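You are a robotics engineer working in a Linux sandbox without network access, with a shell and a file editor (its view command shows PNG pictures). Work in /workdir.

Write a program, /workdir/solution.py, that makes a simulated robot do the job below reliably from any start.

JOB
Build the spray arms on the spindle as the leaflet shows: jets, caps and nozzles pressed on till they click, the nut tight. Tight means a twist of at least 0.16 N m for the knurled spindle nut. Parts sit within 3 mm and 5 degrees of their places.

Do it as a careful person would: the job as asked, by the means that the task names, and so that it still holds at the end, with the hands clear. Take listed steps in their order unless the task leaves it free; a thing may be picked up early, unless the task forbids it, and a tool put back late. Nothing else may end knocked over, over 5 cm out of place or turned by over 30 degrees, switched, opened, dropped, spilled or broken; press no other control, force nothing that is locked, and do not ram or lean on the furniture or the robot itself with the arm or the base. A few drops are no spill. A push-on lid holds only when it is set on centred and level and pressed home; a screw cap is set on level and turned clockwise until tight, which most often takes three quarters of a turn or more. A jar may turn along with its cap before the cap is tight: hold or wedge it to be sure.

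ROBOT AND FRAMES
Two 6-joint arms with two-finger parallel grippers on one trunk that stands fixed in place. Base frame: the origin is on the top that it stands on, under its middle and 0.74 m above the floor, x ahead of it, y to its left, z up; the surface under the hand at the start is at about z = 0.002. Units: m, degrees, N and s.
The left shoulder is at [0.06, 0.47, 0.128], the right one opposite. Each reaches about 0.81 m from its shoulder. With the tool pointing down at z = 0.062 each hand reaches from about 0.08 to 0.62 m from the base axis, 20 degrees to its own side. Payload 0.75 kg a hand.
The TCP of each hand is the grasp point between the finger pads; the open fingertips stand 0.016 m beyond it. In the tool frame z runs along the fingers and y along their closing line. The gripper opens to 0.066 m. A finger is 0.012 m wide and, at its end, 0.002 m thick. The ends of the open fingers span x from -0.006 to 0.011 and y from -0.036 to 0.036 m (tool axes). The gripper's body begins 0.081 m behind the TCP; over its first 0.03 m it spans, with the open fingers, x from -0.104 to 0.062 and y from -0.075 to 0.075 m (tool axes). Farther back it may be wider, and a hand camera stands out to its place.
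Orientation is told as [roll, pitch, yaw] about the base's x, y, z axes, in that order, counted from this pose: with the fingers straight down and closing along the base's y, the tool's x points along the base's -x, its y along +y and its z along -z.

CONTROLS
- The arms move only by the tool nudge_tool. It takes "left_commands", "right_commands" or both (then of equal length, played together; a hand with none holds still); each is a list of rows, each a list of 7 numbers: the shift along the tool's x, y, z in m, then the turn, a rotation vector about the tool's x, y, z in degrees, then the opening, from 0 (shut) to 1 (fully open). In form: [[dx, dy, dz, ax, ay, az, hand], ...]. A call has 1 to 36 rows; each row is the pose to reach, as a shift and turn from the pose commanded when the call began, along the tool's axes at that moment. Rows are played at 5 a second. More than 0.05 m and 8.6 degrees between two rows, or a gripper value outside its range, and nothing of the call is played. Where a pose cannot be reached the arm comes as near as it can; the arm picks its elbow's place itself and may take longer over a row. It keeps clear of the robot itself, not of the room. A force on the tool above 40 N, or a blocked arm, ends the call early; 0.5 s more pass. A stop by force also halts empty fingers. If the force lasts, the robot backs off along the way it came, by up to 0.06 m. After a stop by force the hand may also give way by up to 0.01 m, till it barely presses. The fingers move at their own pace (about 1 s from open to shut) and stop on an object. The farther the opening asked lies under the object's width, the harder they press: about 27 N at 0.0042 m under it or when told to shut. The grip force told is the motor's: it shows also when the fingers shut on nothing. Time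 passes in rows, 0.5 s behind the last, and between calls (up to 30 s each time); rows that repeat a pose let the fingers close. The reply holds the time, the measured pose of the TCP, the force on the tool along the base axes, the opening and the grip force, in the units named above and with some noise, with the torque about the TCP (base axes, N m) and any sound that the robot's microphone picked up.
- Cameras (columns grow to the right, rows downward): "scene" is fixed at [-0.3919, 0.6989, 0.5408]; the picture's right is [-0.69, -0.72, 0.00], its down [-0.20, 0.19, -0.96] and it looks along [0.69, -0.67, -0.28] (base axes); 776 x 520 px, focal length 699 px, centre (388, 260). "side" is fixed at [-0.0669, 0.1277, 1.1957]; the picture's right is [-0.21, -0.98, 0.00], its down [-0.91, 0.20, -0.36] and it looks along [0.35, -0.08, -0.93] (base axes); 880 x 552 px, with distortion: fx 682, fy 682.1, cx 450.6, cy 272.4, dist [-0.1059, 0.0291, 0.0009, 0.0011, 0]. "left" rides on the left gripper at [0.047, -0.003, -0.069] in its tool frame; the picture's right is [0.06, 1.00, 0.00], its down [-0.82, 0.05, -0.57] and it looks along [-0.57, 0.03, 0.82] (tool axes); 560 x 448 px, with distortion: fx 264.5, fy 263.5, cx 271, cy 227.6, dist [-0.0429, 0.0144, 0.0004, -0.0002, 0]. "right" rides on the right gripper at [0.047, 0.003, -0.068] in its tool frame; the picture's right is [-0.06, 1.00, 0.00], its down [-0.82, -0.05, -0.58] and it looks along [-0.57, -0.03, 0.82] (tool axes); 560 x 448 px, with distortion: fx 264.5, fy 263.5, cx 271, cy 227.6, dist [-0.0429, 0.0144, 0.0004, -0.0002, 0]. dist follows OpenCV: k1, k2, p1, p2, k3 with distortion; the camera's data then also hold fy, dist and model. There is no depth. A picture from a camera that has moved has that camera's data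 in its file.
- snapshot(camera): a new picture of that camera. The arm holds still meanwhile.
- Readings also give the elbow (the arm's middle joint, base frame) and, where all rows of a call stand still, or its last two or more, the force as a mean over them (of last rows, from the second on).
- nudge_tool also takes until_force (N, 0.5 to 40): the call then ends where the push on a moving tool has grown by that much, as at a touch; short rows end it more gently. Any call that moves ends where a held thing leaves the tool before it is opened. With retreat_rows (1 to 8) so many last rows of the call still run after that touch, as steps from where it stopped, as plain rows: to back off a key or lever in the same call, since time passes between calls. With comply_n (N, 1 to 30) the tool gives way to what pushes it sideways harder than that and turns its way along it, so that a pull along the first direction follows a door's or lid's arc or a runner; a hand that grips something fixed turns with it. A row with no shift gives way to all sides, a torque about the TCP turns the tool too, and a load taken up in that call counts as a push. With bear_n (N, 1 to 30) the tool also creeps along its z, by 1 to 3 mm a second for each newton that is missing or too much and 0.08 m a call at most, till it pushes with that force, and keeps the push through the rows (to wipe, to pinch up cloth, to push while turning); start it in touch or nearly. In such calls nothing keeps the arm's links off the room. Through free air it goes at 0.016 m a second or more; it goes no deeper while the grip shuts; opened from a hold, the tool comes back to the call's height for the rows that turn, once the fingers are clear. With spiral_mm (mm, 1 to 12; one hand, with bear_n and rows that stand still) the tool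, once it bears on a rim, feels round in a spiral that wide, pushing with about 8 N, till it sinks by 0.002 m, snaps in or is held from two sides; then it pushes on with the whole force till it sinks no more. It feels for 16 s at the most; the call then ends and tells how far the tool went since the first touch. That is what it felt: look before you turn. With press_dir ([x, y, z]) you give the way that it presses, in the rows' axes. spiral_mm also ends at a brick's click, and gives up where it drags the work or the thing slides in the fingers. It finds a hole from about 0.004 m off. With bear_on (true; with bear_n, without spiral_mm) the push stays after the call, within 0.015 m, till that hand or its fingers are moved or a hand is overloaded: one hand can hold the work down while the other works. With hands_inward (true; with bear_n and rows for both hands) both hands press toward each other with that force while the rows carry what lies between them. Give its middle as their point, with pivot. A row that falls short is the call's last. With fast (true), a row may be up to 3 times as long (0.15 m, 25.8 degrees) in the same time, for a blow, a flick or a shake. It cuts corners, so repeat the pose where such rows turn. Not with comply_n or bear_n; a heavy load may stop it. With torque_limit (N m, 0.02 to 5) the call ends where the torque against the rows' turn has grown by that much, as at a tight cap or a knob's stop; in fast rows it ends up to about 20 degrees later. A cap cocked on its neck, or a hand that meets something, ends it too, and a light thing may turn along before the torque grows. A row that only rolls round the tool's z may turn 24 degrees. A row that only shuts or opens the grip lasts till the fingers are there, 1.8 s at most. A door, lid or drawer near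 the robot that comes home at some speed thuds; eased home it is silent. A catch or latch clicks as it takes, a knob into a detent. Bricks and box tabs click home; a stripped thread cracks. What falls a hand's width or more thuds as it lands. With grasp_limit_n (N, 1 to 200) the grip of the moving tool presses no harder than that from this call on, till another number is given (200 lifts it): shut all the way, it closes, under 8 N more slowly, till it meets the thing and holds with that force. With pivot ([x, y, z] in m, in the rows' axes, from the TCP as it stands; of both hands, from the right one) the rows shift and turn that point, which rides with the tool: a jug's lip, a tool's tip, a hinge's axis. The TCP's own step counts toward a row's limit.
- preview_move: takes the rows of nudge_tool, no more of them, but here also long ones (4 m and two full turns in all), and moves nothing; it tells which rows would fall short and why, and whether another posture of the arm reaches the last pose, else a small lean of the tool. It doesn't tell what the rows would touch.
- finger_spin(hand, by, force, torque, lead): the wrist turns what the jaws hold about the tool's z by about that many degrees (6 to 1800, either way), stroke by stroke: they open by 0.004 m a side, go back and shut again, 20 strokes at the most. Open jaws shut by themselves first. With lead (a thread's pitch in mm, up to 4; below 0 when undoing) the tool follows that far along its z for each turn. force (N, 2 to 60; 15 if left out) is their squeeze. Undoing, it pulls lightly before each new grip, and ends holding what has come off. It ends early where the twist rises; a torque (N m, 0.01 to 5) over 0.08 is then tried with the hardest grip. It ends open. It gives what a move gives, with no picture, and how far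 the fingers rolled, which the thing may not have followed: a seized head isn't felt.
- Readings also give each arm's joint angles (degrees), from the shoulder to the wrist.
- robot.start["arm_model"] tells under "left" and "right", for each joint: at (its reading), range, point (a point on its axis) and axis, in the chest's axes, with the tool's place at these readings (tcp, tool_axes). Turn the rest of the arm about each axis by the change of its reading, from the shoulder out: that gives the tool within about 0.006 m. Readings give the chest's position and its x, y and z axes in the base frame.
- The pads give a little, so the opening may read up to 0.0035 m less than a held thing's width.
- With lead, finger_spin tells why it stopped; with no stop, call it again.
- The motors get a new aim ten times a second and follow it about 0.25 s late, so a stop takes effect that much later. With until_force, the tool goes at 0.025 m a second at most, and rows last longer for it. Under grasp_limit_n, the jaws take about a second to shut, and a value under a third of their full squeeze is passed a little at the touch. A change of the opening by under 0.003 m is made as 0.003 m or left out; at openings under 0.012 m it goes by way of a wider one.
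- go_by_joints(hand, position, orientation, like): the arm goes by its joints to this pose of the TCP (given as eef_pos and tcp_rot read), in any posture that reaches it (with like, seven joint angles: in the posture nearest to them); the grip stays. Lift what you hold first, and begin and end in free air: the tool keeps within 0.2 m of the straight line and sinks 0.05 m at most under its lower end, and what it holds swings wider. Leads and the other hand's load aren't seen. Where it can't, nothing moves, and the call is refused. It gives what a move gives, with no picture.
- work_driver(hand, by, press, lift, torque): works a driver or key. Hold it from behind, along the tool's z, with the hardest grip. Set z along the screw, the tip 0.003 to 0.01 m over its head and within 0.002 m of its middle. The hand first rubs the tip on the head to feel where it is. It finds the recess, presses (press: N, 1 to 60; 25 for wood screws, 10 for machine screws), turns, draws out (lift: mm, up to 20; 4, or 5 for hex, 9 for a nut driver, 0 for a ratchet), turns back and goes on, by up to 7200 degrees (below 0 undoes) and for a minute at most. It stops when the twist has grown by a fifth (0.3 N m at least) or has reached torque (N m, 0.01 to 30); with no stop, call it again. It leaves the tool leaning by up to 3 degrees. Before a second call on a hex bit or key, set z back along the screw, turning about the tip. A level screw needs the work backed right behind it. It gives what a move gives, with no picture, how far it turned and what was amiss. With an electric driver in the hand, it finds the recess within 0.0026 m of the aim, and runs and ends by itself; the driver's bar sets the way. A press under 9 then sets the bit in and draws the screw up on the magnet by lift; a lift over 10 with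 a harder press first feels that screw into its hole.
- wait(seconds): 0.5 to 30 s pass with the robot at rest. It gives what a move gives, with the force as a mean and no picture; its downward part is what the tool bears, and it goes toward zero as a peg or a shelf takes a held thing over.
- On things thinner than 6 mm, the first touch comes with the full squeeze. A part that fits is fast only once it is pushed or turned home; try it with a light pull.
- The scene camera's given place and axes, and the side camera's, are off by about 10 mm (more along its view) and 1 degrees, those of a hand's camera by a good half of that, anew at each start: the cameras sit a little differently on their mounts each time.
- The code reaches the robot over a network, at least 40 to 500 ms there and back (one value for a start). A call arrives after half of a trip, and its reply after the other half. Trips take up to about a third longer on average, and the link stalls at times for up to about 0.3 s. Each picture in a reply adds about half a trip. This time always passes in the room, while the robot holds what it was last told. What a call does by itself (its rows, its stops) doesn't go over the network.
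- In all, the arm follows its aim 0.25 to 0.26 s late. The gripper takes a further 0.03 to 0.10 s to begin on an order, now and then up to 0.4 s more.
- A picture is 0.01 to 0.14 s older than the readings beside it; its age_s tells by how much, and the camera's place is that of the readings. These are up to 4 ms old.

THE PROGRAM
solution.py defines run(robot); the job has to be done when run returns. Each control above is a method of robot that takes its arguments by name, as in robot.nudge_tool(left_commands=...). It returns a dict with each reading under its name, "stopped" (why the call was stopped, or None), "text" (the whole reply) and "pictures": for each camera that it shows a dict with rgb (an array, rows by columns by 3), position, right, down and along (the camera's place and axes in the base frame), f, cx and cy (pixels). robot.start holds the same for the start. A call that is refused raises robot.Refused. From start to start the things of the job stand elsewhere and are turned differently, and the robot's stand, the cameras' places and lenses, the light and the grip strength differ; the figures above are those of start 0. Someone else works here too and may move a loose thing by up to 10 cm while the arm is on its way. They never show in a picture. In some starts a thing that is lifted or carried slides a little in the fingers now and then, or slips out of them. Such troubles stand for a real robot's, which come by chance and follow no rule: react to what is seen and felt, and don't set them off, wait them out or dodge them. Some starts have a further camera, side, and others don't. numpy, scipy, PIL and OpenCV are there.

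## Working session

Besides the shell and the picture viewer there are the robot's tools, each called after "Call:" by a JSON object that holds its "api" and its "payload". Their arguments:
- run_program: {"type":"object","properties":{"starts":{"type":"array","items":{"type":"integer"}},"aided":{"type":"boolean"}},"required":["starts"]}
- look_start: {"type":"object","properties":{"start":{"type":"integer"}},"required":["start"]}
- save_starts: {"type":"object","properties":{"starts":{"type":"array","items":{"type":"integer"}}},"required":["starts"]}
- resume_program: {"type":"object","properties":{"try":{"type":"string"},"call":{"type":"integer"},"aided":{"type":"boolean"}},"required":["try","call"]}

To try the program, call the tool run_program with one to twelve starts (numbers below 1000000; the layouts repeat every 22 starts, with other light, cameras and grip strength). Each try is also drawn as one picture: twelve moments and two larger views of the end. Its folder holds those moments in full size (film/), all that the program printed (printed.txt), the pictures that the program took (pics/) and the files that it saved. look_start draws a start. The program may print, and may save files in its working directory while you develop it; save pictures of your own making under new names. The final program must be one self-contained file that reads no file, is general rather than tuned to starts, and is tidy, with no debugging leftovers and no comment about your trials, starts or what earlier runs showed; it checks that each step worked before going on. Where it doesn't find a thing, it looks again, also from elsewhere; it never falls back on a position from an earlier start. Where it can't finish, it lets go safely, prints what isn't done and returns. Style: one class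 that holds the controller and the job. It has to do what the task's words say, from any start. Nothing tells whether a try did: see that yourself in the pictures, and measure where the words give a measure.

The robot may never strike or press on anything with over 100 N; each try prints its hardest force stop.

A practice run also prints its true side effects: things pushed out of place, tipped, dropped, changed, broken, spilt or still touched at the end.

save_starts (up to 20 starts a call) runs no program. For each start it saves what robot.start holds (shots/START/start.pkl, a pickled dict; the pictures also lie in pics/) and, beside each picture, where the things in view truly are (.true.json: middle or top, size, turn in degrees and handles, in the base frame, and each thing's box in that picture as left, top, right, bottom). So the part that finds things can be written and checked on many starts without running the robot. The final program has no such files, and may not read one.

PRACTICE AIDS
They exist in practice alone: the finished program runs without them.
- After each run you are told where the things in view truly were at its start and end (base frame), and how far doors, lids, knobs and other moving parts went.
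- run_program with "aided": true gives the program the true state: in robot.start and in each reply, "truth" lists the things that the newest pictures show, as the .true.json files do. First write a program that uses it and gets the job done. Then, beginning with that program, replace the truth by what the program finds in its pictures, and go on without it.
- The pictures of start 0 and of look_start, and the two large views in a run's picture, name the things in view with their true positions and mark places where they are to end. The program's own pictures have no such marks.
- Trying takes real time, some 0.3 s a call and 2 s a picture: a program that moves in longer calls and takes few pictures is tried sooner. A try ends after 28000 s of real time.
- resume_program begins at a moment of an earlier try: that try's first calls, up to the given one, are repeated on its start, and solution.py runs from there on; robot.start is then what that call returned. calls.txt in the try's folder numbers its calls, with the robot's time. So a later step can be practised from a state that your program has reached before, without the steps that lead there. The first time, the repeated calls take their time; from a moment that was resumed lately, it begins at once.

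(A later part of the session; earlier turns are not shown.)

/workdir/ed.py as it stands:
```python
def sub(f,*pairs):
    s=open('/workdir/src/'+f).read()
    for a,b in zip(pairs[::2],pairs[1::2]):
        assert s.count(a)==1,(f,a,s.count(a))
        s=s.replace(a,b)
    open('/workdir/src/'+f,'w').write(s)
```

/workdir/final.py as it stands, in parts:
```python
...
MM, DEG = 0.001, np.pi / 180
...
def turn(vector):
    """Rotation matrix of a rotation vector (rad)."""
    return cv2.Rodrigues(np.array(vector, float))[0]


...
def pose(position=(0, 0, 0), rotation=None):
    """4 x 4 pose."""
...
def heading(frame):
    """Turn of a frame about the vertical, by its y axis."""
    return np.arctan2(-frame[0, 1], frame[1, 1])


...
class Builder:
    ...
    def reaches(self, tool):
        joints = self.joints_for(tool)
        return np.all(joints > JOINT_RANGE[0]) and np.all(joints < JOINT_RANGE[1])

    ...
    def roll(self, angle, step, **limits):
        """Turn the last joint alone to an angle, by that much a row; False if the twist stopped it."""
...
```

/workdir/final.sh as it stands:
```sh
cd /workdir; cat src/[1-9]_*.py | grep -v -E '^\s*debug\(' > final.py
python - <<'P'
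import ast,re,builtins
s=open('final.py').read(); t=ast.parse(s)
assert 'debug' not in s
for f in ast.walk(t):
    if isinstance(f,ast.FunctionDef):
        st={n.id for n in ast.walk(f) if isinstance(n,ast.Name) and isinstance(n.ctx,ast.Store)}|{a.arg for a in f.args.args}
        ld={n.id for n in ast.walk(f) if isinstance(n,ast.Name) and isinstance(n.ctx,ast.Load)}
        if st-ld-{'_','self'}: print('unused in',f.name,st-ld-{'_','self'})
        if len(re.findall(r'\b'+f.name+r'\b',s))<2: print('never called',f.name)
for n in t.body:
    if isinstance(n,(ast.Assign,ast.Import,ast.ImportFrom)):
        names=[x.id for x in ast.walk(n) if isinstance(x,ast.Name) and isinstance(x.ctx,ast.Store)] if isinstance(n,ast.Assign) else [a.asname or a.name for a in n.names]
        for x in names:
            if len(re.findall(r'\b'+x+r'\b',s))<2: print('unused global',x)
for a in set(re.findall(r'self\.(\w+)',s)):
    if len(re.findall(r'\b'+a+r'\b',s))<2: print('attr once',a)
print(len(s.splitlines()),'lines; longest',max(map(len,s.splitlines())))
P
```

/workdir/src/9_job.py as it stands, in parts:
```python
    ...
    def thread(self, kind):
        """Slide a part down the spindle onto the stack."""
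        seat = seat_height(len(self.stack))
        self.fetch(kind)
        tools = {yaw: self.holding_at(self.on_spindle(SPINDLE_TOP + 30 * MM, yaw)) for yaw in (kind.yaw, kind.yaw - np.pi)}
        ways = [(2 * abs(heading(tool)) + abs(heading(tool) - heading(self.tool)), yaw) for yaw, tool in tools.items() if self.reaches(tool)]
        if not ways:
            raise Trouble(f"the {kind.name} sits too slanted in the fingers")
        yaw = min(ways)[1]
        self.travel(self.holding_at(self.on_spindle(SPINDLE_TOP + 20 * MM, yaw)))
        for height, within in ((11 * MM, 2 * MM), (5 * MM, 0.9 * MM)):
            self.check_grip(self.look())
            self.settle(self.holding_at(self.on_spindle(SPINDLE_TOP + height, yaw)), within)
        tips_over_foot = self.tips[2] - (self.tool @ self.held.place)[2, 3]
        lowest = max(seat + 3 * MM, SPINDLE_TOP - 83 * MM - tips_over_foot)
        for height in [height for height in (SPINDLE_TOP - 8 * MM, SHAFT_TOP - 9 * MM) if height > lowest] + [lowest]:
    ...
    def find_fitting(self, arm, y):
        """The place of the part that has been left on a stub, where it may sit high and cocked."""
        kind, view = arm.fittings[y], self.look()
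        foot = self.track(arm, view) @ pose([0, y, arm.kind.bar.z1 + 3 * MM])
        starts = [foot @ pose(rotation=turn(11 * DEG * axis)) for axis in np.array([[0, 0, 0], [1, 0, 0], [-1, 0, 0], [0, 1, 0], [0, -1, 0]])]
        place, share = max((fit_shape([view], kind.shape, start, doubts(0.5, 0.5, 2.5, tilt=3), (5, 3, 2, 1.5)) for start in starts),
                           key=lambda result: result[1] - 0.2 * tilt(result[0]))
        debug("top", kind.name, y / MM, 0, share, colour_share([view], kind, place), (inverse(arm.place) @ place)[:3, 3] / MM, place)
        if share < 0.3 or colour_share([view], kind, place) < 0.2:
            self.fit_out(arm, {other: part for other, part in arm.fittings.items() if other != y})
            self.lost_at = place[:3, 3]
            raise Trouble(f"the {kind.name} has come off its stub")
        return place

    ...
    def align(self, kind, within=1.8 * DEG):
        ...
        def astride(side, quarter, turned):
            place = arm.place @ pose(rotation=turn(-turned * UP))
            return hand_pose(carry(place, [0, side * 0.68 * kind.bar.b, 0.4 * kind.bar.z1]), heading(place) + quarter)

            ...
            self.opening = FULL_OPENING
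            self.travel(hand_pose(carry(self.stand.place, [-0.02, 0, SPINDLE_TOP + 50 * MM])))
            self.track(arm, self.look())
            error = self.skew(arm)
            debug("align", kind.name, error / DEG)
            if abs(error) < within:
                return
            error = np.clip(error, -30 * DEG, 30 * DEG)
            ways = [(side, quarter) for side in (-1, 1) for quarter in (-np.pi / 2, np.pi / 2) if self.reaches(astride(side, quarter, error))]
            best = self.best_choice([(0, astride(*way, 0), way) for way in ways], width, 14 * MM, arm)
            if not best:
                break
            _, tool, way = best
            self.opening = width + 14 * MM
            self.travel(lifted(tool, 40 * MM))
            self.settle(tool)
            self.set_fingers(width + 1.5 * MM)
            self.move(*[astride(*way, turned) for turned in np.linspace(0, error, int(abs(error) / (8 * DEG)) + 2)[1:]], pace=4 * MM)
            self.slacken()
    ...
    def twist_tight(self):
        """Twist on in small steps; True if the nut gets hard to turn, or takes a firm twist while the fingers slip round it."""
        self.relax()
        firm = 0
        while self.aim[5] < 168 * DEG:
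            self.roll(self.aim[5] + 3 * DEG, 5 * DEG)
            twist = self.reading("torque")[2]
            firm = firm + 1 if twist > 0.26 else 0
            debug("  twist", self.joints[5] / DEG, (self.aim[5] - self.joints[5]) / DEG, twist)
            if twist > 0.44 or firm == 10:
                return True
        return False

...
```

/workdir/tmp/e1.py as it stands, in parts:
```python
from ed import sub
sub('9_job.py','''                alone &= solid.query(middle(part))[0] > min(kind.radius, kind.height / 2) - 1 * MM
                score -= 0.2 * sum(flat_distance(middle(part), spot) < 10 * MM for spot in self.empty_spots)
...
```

View /workdir/tmp/o.png

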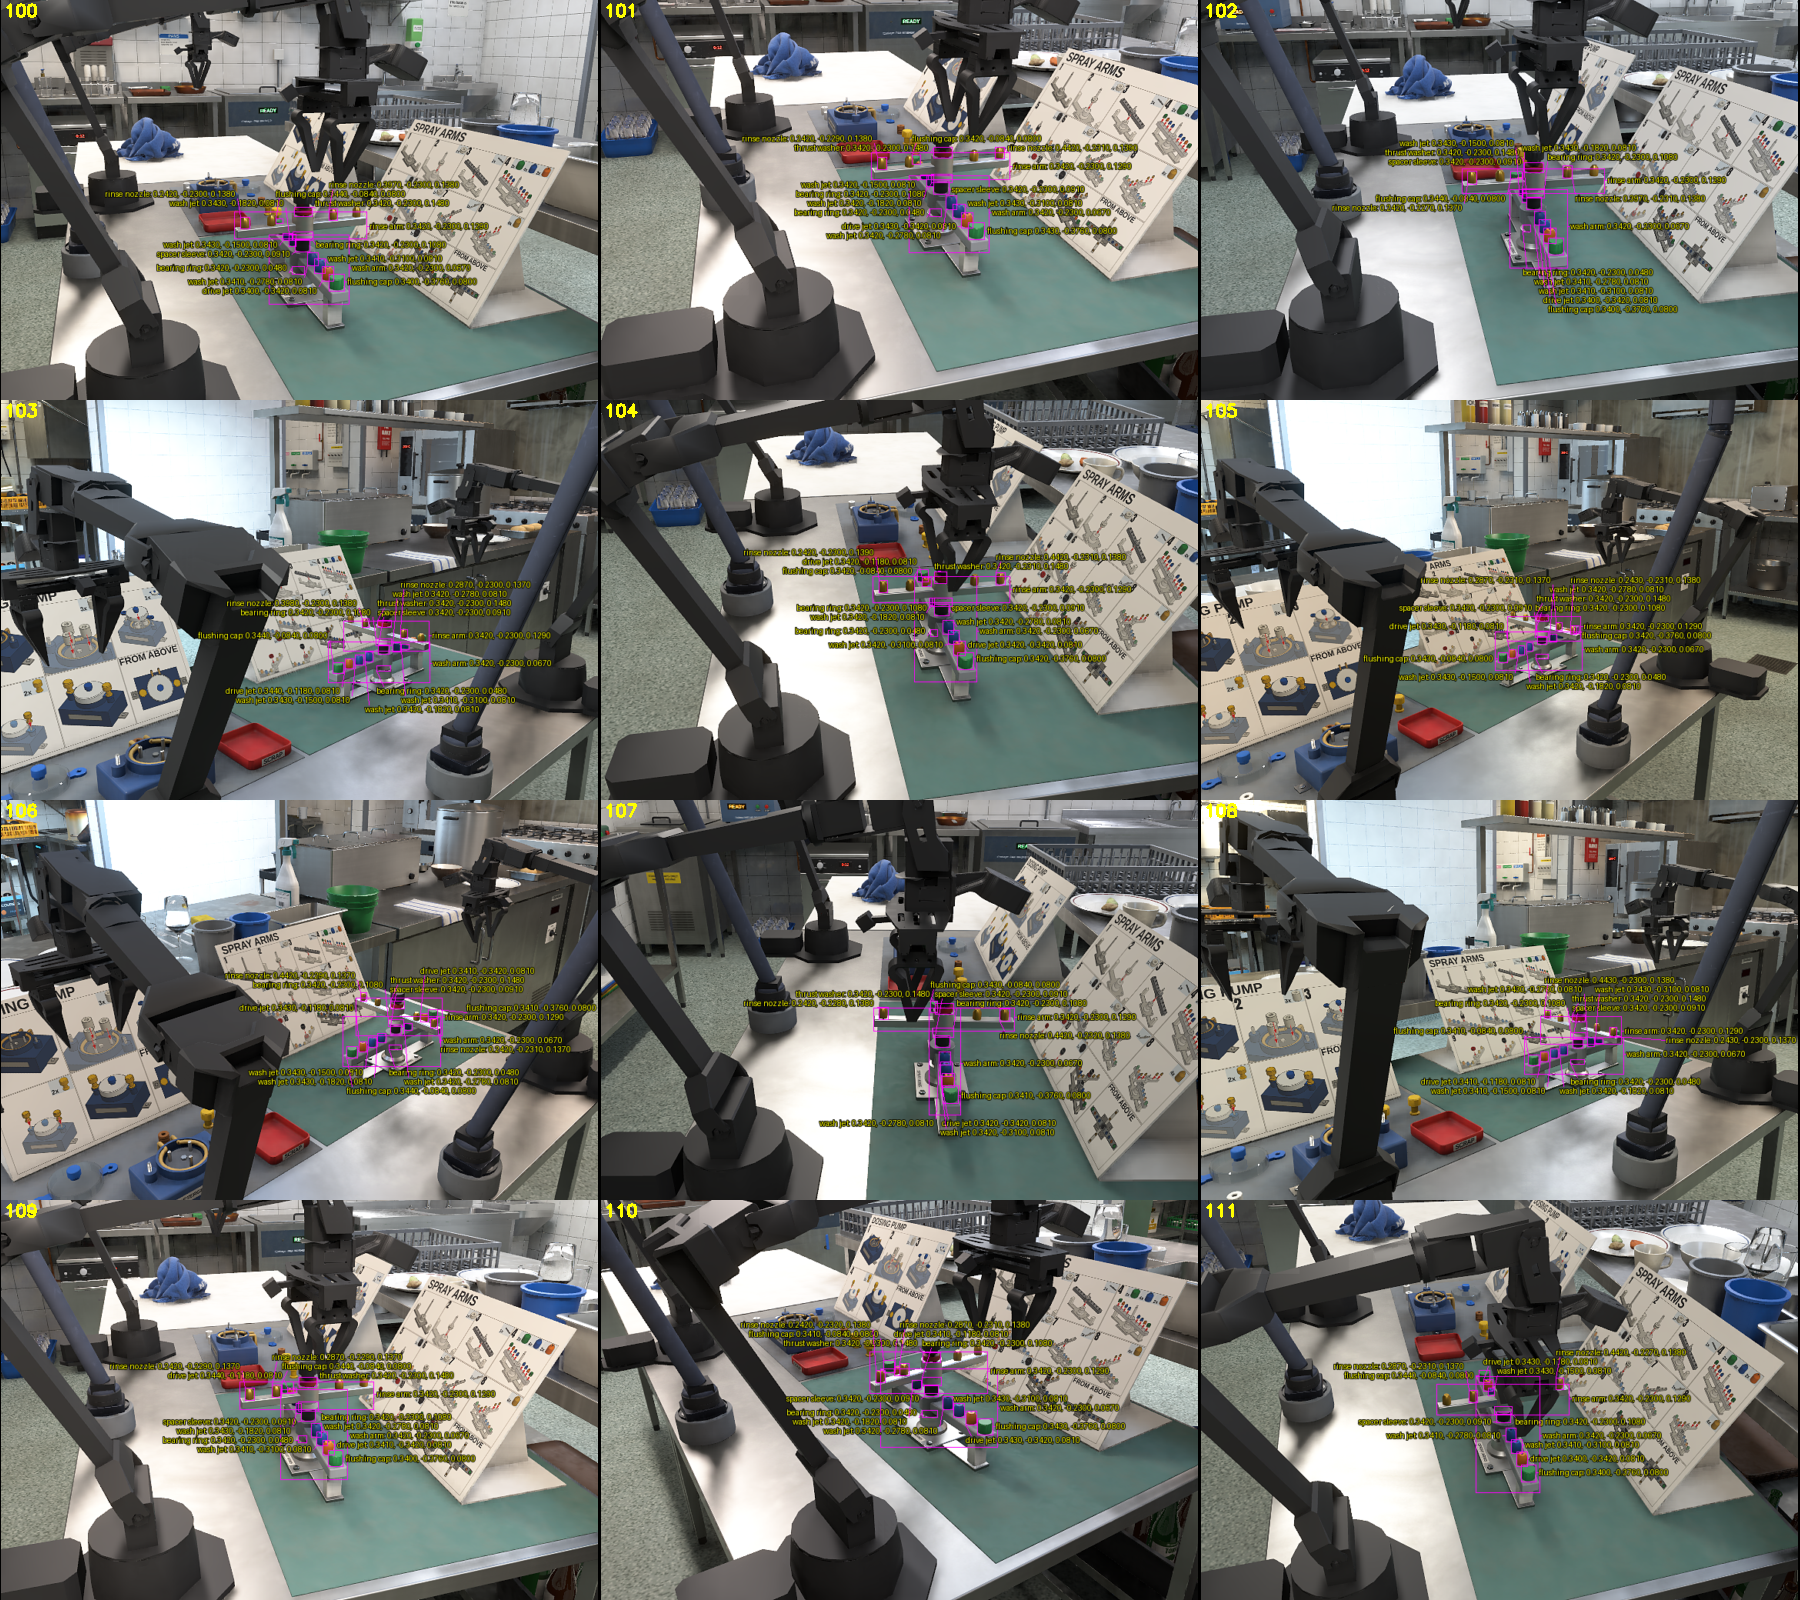

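```bash
cd /workdir; grep -B32 -A12 "TROUBLE the hand does not\|TROUBLE the rinse nozzle jams" runs/041_start103/debug.txt | cut -c1-140; echo ======; grep -B22 -A14 "TROUBLE the rinse nozzle jams" runs/041_start107/debug.txt | cut -c1-140
```

```text
237   held 0.75 [4.50 0.52 20.77] [-1.15 0.00 -57.28] 20.90
237 press flushing cap -146.00 180.00
240   held 0.61 [4.44 0.62 20.95] [-0.70 0.07 -57.29] 20.90
240   track 0.62 (344.6 -235.3 52.2 yaw 179.6 tilt 0.2)
240   stub [345.47 -89.26 78.71] 78.00
241     settle [0.79 0.91 0.86]
248   miss [0.48 0.47]
249   sink [-0.53 -0.43 -4.13] False 3.20
250   sink [-1.63 -0.87 -7.08] False -0.60
251   sink [-1.62 -0.80 -7.37] False 2.40
252   sink [-1.56 -0.64 -7.66] False 4.20
253   sink [-1.46 -0.54 -7.66] False 6.80
254   sink [-1.27 -0.42 -7.67] True 8.70
256   held 0.76 [4.45 0.55 20.77] [-0.70 0.06 -57.29] 20.90
256   track 0.72 (344.9 -235.4 52.3 yaw -179.6 tilt 1.0)
256   on stub [-0.66 0.28 -7.97] 2.39
257   bear 6 [344.73 -89.94 74.21] 9.60 [-0.02 0.17 0.01] 0
258   bear 10 [344.52 -89.62 73.79] 15.10 [-0.23 0.48 -0.40] 0
259   bear 14 [344.68 -89.83 73.09] 19.20 [-0.07 0.27 -1.10] 1
262 pick flushing cap (304.1 49.5 0.4 yaw 0.0 tilt 0.3) 0.00 0.00 37.80
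265   seen 0.91 (304.8 49.4 -0.0 yaw 0.0 tilt 1.1)
266     settle [0.75 1.23 1.99]
268   seen 0.81 (304.9 49.5 -0.3 yaw 0.0 tilt 1.0)
269     settle [-1.49 0.51 -3.90]
270     settle [1.39 -3.91 -3.45]
271     settle [2.29 2.25 3.97]
273     settle [0.65 1.34 3.50]
274     settle [-0.36 -0.63 -3.05]
275     settle [0.69 4.21 6.48]
280     settle [-0.61 -0.09 1.91]
281     settle [-1.02 -2.03 -3.24]
282     settle [-0.39 2.72 4.69]
284 TROUBLE the hand does not get to its place
287 pick flushing cap (304.9 49.5 -0.3 yaw 0.0 tilt 1.1) -20.00 0.00 37.80
290   seen 0.85 (304.4 49.5 -0.4 yaw 0.0 tilt 1.0)
291     settle [-1.87 -1.70 -5.57]
292     settle [0.73 0.11 -1.35]
294   seen 0.81 (304.9 49.6 -0.1 yaw 0.0 tilt 0.9)
295     settle [-0.51 0.08 -2.20]
296     settle [-0.05 -1.87 -2.56]
297     settle [0.18 0.98 1.08]
299   seen 0.76 (304.6 49.6 0.4 yaw 0.0 tilt 1.1)
299   at grip [0.20 0.87 0.31]
302   gripped 0.64 [3.92 0.29 16.84] [-0.62 -0.08 -57.29] [-0.21 -0.41 0.10]
305   held 0.69 [3.90 0.31 17.13] [-0.88 -0.12 -57.29] 20.60
--
720   bear 14 [445.46 -233.39 143.64] 19.80 [1.22 -1.00 -0.55] 0
721   bear 18 [444.41 -232.99 138.83] 22.60 [0.16 -0.61 -5.36] 1
723 pick rinse nozzle (408.6 -424.1 0.4 yaw 0.2 tilt 0.4) 0.00 0.00 30.00
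726   seen 0.93 (408.5 -424.2 0.7 yaw 0.2 tilt 0.3)
727     settle [0.97 -0.82 0.93]
729   seen 0.90 (408.6 -424.1 1.0 yaw 0.2 tilt 0.1)
730     settle [-0.19 1.06 -0.37]
732   seen 0.91 (408.6 -424.0 1.2 yaw 0.2 tilt 0.1)
732   at grip [-0.43 0.90 -0.43]
735   gripped 0.90 [3.56 0.53 19.41] [0.32 -0.11 -57.29] [-0.01 -0.17 0.12]
738   held 0.98 [3.56 0.51 19.42] [0.17 -0.09 -57.30] 13.30
738 press rinse nozzle 100.00 0.00
741   held 0.89 [3.50 0.54 19.59] [0.23 -0.16 -57.30] 13.30
741   track 0.50 (344.0 -235.2 111.8 yaw 91.0 tilt 0.2)
741   track 0.50 (344.0 -235.2 111.8 yaw 91.0 tilt 0.2)
741   stub [243.60 -236.77 135.11] 135.70
742     settle [-0.78 0.38 -0.40]
747   miss [-0.05 0.01]
748   sink [-0.33 -0.53 -3.15] True 4.30
749   wiggle 1.00
750   wiggle 0.69
752   held 0.93 [4.39 0.48 20.05] [-6.65 0.07 -56.91] 13.30
752   track 0.86 (343.6 -235.5 112.9 yaw 91.9 tilt 2.0)
752   on stub [0.51 -0.18 -2.80] 7.91
753   bear 6 [243.58 -237.57 132.95] 6.80 [0.04 0.12 -0.39] 0
754   bear 10 [243.84 -237.91 132.26] 11.70 [0.29 -0.22 -1.08] 0
755   bear 14 [243.62 -237.86 130.74] 15.50 [0.07 -0.18 -2.60] 0
756   bear 18 [243.94 -237.83 127.58] 18.20 [0.39 -0.15 -5.76] 0
759   SHIFT 0.88 [1.35 0.03 -2.11] [-11.35 -0.04 -56.16]
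759   held 0.88 [4.92 0.56 17.31] [-11.35 -0.04 -56.16] 12.90
759   track 0.74 (344.7 -235.4 112.7 yaw 91.5 tilt 2.7)
759   on stub [-0.06 0.33 -3.95] 12.49
759 TROUBLE the rinse nozzle jams on its stub
761 set down (252.0 -108.0 2.0 yaw -0.0 tilt 0.0) (253.4 -108.6 19.9 yaw -0.0 tilt 168.6)
763     settle [-0.45 -0.79 -2.23]
768   left 0.85 (250.7 -110.8 0.3 yaw 0.2 tilt 0.5)
768 pick rinse nozzle (250.7 -110.8 0.3 yaw 0.2 tilt 0.5) 0.00 0.00 30.00
771   seen 0.88 (251.0 -110.5 0.5 yaw 0.2 tilt 0.3)
772     settle [-0.34 0.02 -1.41]
774   seen 0.90 (250.9 -110.5 0.7 yaw 0.2 tilt 0.4)
775     settle [0.67 -0.16 0.58]
777   seen 0.89 (250.8 -110.5 1.1 yaw 0.2 tilt 0.1)
777   at grip [0.77 -0.14 -0.32]
780   gripped 0.88 [4.26 0.47 17.95] [0.12 -0.13 -57.30] [0.14 -0.23 0.05]
783   held 0.95 [4.27 0.47 17.99] [-0.07 -0.12 -57.30] 13.10
======
758 press rinse nozzle 100.00 0.00
761   held 0.92 [3.95 0.09 18.92] [-0.52 -0.10 -57.29] 13.10
761   track 0.65 (342.4 -228.8 111.8 yaw 90.2 tilt 0.1)
761   stub [242.50 -228.86 135.68] 135.70
762     settle [0.65 -1.12 0.85]
766   miss [-0.10 -0.16]
767   sink [-0.41 0.69 -3.40] False 4.60
768   sink [-0.25 0.48 -5.19] True 4.40
769   wiggle 0.08
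770   wiggle -0.11
772   held 0.81 [4.74 -0.18 19.41] [-7.54 -0.07 -56.80] 13.10
772   track 0.79 (342.5 -229.5 112.7 yaw 90.5 tilt 1.9)
772   on stub [0.84 -0.82 -3.67] 7.50
773   bear 6 [242.49 -228.51 131.84] 9.10 [-0.00 0.10 -0.10] 0
774   bear 10 [242.24 -228.31 130.94] 8.60 [-0.25 0.30 -1.00] 0
775   bear 14 [242.31 -228.58 129.65] 16.00 [-0.18 0.03 -2.29] 0
776   bear 18 [242.10 -228.79 128.25] 20.00 [-0.39 -0.18 -3.69] 0
777   bear 22 [242.21 -229.10 126.26] 19.00 [-0.29 -0.49 -5.69] 0
780   SHIFT 0.96 [1.18 -0.00 -1.87] [-11.47 -0.06 -56.14]
780   held 0.96 [5.16 0.06 17.13] [-11.47 -0.06 -56.14] 13.00
780   track 0.85 (342.5 -229.4 113.0 yaw 90.5 tilt 1.8)
780   on stub [0.86 -0.34 -6.62] 11.67
780 TROUBLE the rinse nozzle jams on its stub
782 set down (400.0 -424.0 2.1 yaw 60.0 tilt 0.1) (400.9 -422.6 20.0 yaw 60.0 tilt 168.5)
784     settle [1.96 0.30 -0.44]
789   left 0.94 (401.0 -424.3 0.2 yaw 59.9 tilt 0.4)
789 pick rinse nozzle (401.0 -424.3 0.2 yaw 59.9 tilt 0.4) 0.00 0.00 30.00
792   seen 0.92 (401.3 -424.1 0.3 yaw 59.9 tilt 0.4)
793     settle [0.10 1.35 0.22]
795   seen 0.93 (401.4 -424.0 0.3 yaw 59.9 tilt 0.4)
796     settle [1.86 -0.31 -0.03]
798     settle [0.64 0.63 0.39]
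800   seen 0.92 (401.2 -423.9 0.5 yaw 59.9 tilt 0.3)
800   at grip [0.77 0.57 0.27]
803   gripped 0.94 [4.79 0.12 20.25] [0.11 -0.17 -57.30] [0.00 -0.58 -0.03]
806   held 0.90 [4.81 0.10 20.21] [0.01 -0.18 -57.30] 13.10
806 press rinse nozzle 100.00 0.00
```

```bash
cd /workdir; python - <<'F'
from ed import sub
sub('9_job.py','self.roll(self.aim[5] + 3 * DEG, 5 * DEG)','self.roll(self.aim[5] + 1.5 * DEG, 5 * DEG)',
'if twist > 0.44 or firm == 10:','if twist > 0.44 or firm == 20:',
'''        ways = [(2 * abs(heading(tool)) + abs(heading(tool) - heading(self.tool)), yaw) for yaw, tool in tools.items() if self.reaches(tool)]
''','''        ways = [(2 * abs(heading(tool)) + abs(heading(tool) - heading(self.tool)), yaw)
                for yaw, tool in tools.items() if self.reaches(tool)]
''',
'''        starts = [foot @ pose(rotation=turn(11 * DEG * axis)) for axis in np.array([[0, 0, 0], [1, 0, 0], [-1, 0, 0], [0, 1, 0], [0, -1, 0]])]
''','''        leans = 11 * DEG * np.array([[0, 0, 0], [1, 0, 0], [-1, 0, 0], [0, 1, 0], [0, -1, 0]])
        starts = [foot @ pose(rotation=turn(lean)) for lean in leans]
''',
'''            ways = [(side, quarter) for side in (-1, 1) for quarter in (-np.pi / 2, np.pi / 2) if self.reaches(astride(side, quarter, error))]
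''','''            ways = [(side, quarter) for side in (-1, 1) for quarter in (-np.pi / 2, np.pi / 2)
                    if self.reaches(astride(side, quarter, error))]
''')
F
sh final.sh; cp final.py solution.py; python -c "import solution"; grep -n -i -E "debug|start[0-9]|trial|run [0-9]|open\(|pickle|truth" solution.py; grep -n "#" solution.py | grep -v "\-\-\-\-"; diff <(cat old/src041/[1-9]_*.py | grep -v -E '^\s*debug\(') solution.py
```

```text
never called __init__
1784 lines; longest 140
78:STIFFNESS = np.array([150.0, 265.0, 227.0, 30.0, 37.0, 10.0])  # N m / rad
80:TIPS = np.array([4, 0, 17]) * MM  # the point between the fingers' ends, in the tool frame
666:# The hand, in mm along the tool's axes; "back" counts from the fingers' ends.
740:# Where the hand looks over the bench from: x, y, z of its fingers' ends (m), yaw and lean (degrees).
752:# What the leaflet puts on the spindle, from below.
754:SURE = 0.5  # the score from which a thing counts as seen
755:PADS = TIPS - 4 * MM * UP  # the middle of the grip, in the tool frame
784:        self.clicks = 0  # parts heard to snap on, less those heard to pop off
790:        self.stand, self.held = None, None  # the place of what is held is told in the tool's frame
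1439c1439,1440
<         ways = [(2 * abs(heading(tool)) + abs(heading(tool) - heading(self.tool)), yaw) for yaw, tool in tools.items() if self.reaches(tool)]
---
>         ways = [(2 * abs(heading(tool)) + abs(heading(tool) - heading(self.tool)), yaw)
>                 for yaw, tool in tools.items() if self.reaches(tool)]
1594c1595,1596
<         starts = [foot @ pose(rotation=turn(11 * DEG * axis)) for axis in np.array([[0, 0, 0], [1, 0, 0], [-1, 0, 0], [0, 1, 0], [0, -1, 0]])]
---
>         leans = 11 * DEG * np.array([[0, 0, 0], [1, 0, 0], [-1, 0, 0], [0, 1, 0], [0, -1, 0]])
>         starts = [foot @ pose(rotation=turn(lean)) for lean in leans]
1636c1638,1639
<             ways = [(side, quarter) for side in (-1, 1) for quarter in (-np.pi / 2, np.pi / 2) if self.reaches(astride(side, quarter, error))]
---
>             ways = [(side, quarter) for side in (-1, 1) for quarter in (-np.pi / 2, np.pi / 2)
>                     if self.reaches(astride(side, quarter, error))]
1689c1692
<             self.roll(self.aim[5] + 3 * DEG, 5 * DEG)
---
>             self.roll(self.aim[5] + 1.5 * DEG, 5 * DEG)
1692c1695
<             if twist > 0.44 or firm == 10:
---
>             if twist > 0.44 or firm == 20:
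grep: warning: stray \ before -
grep: warning: stray \ before -
grep: warning: stray \ before -
```

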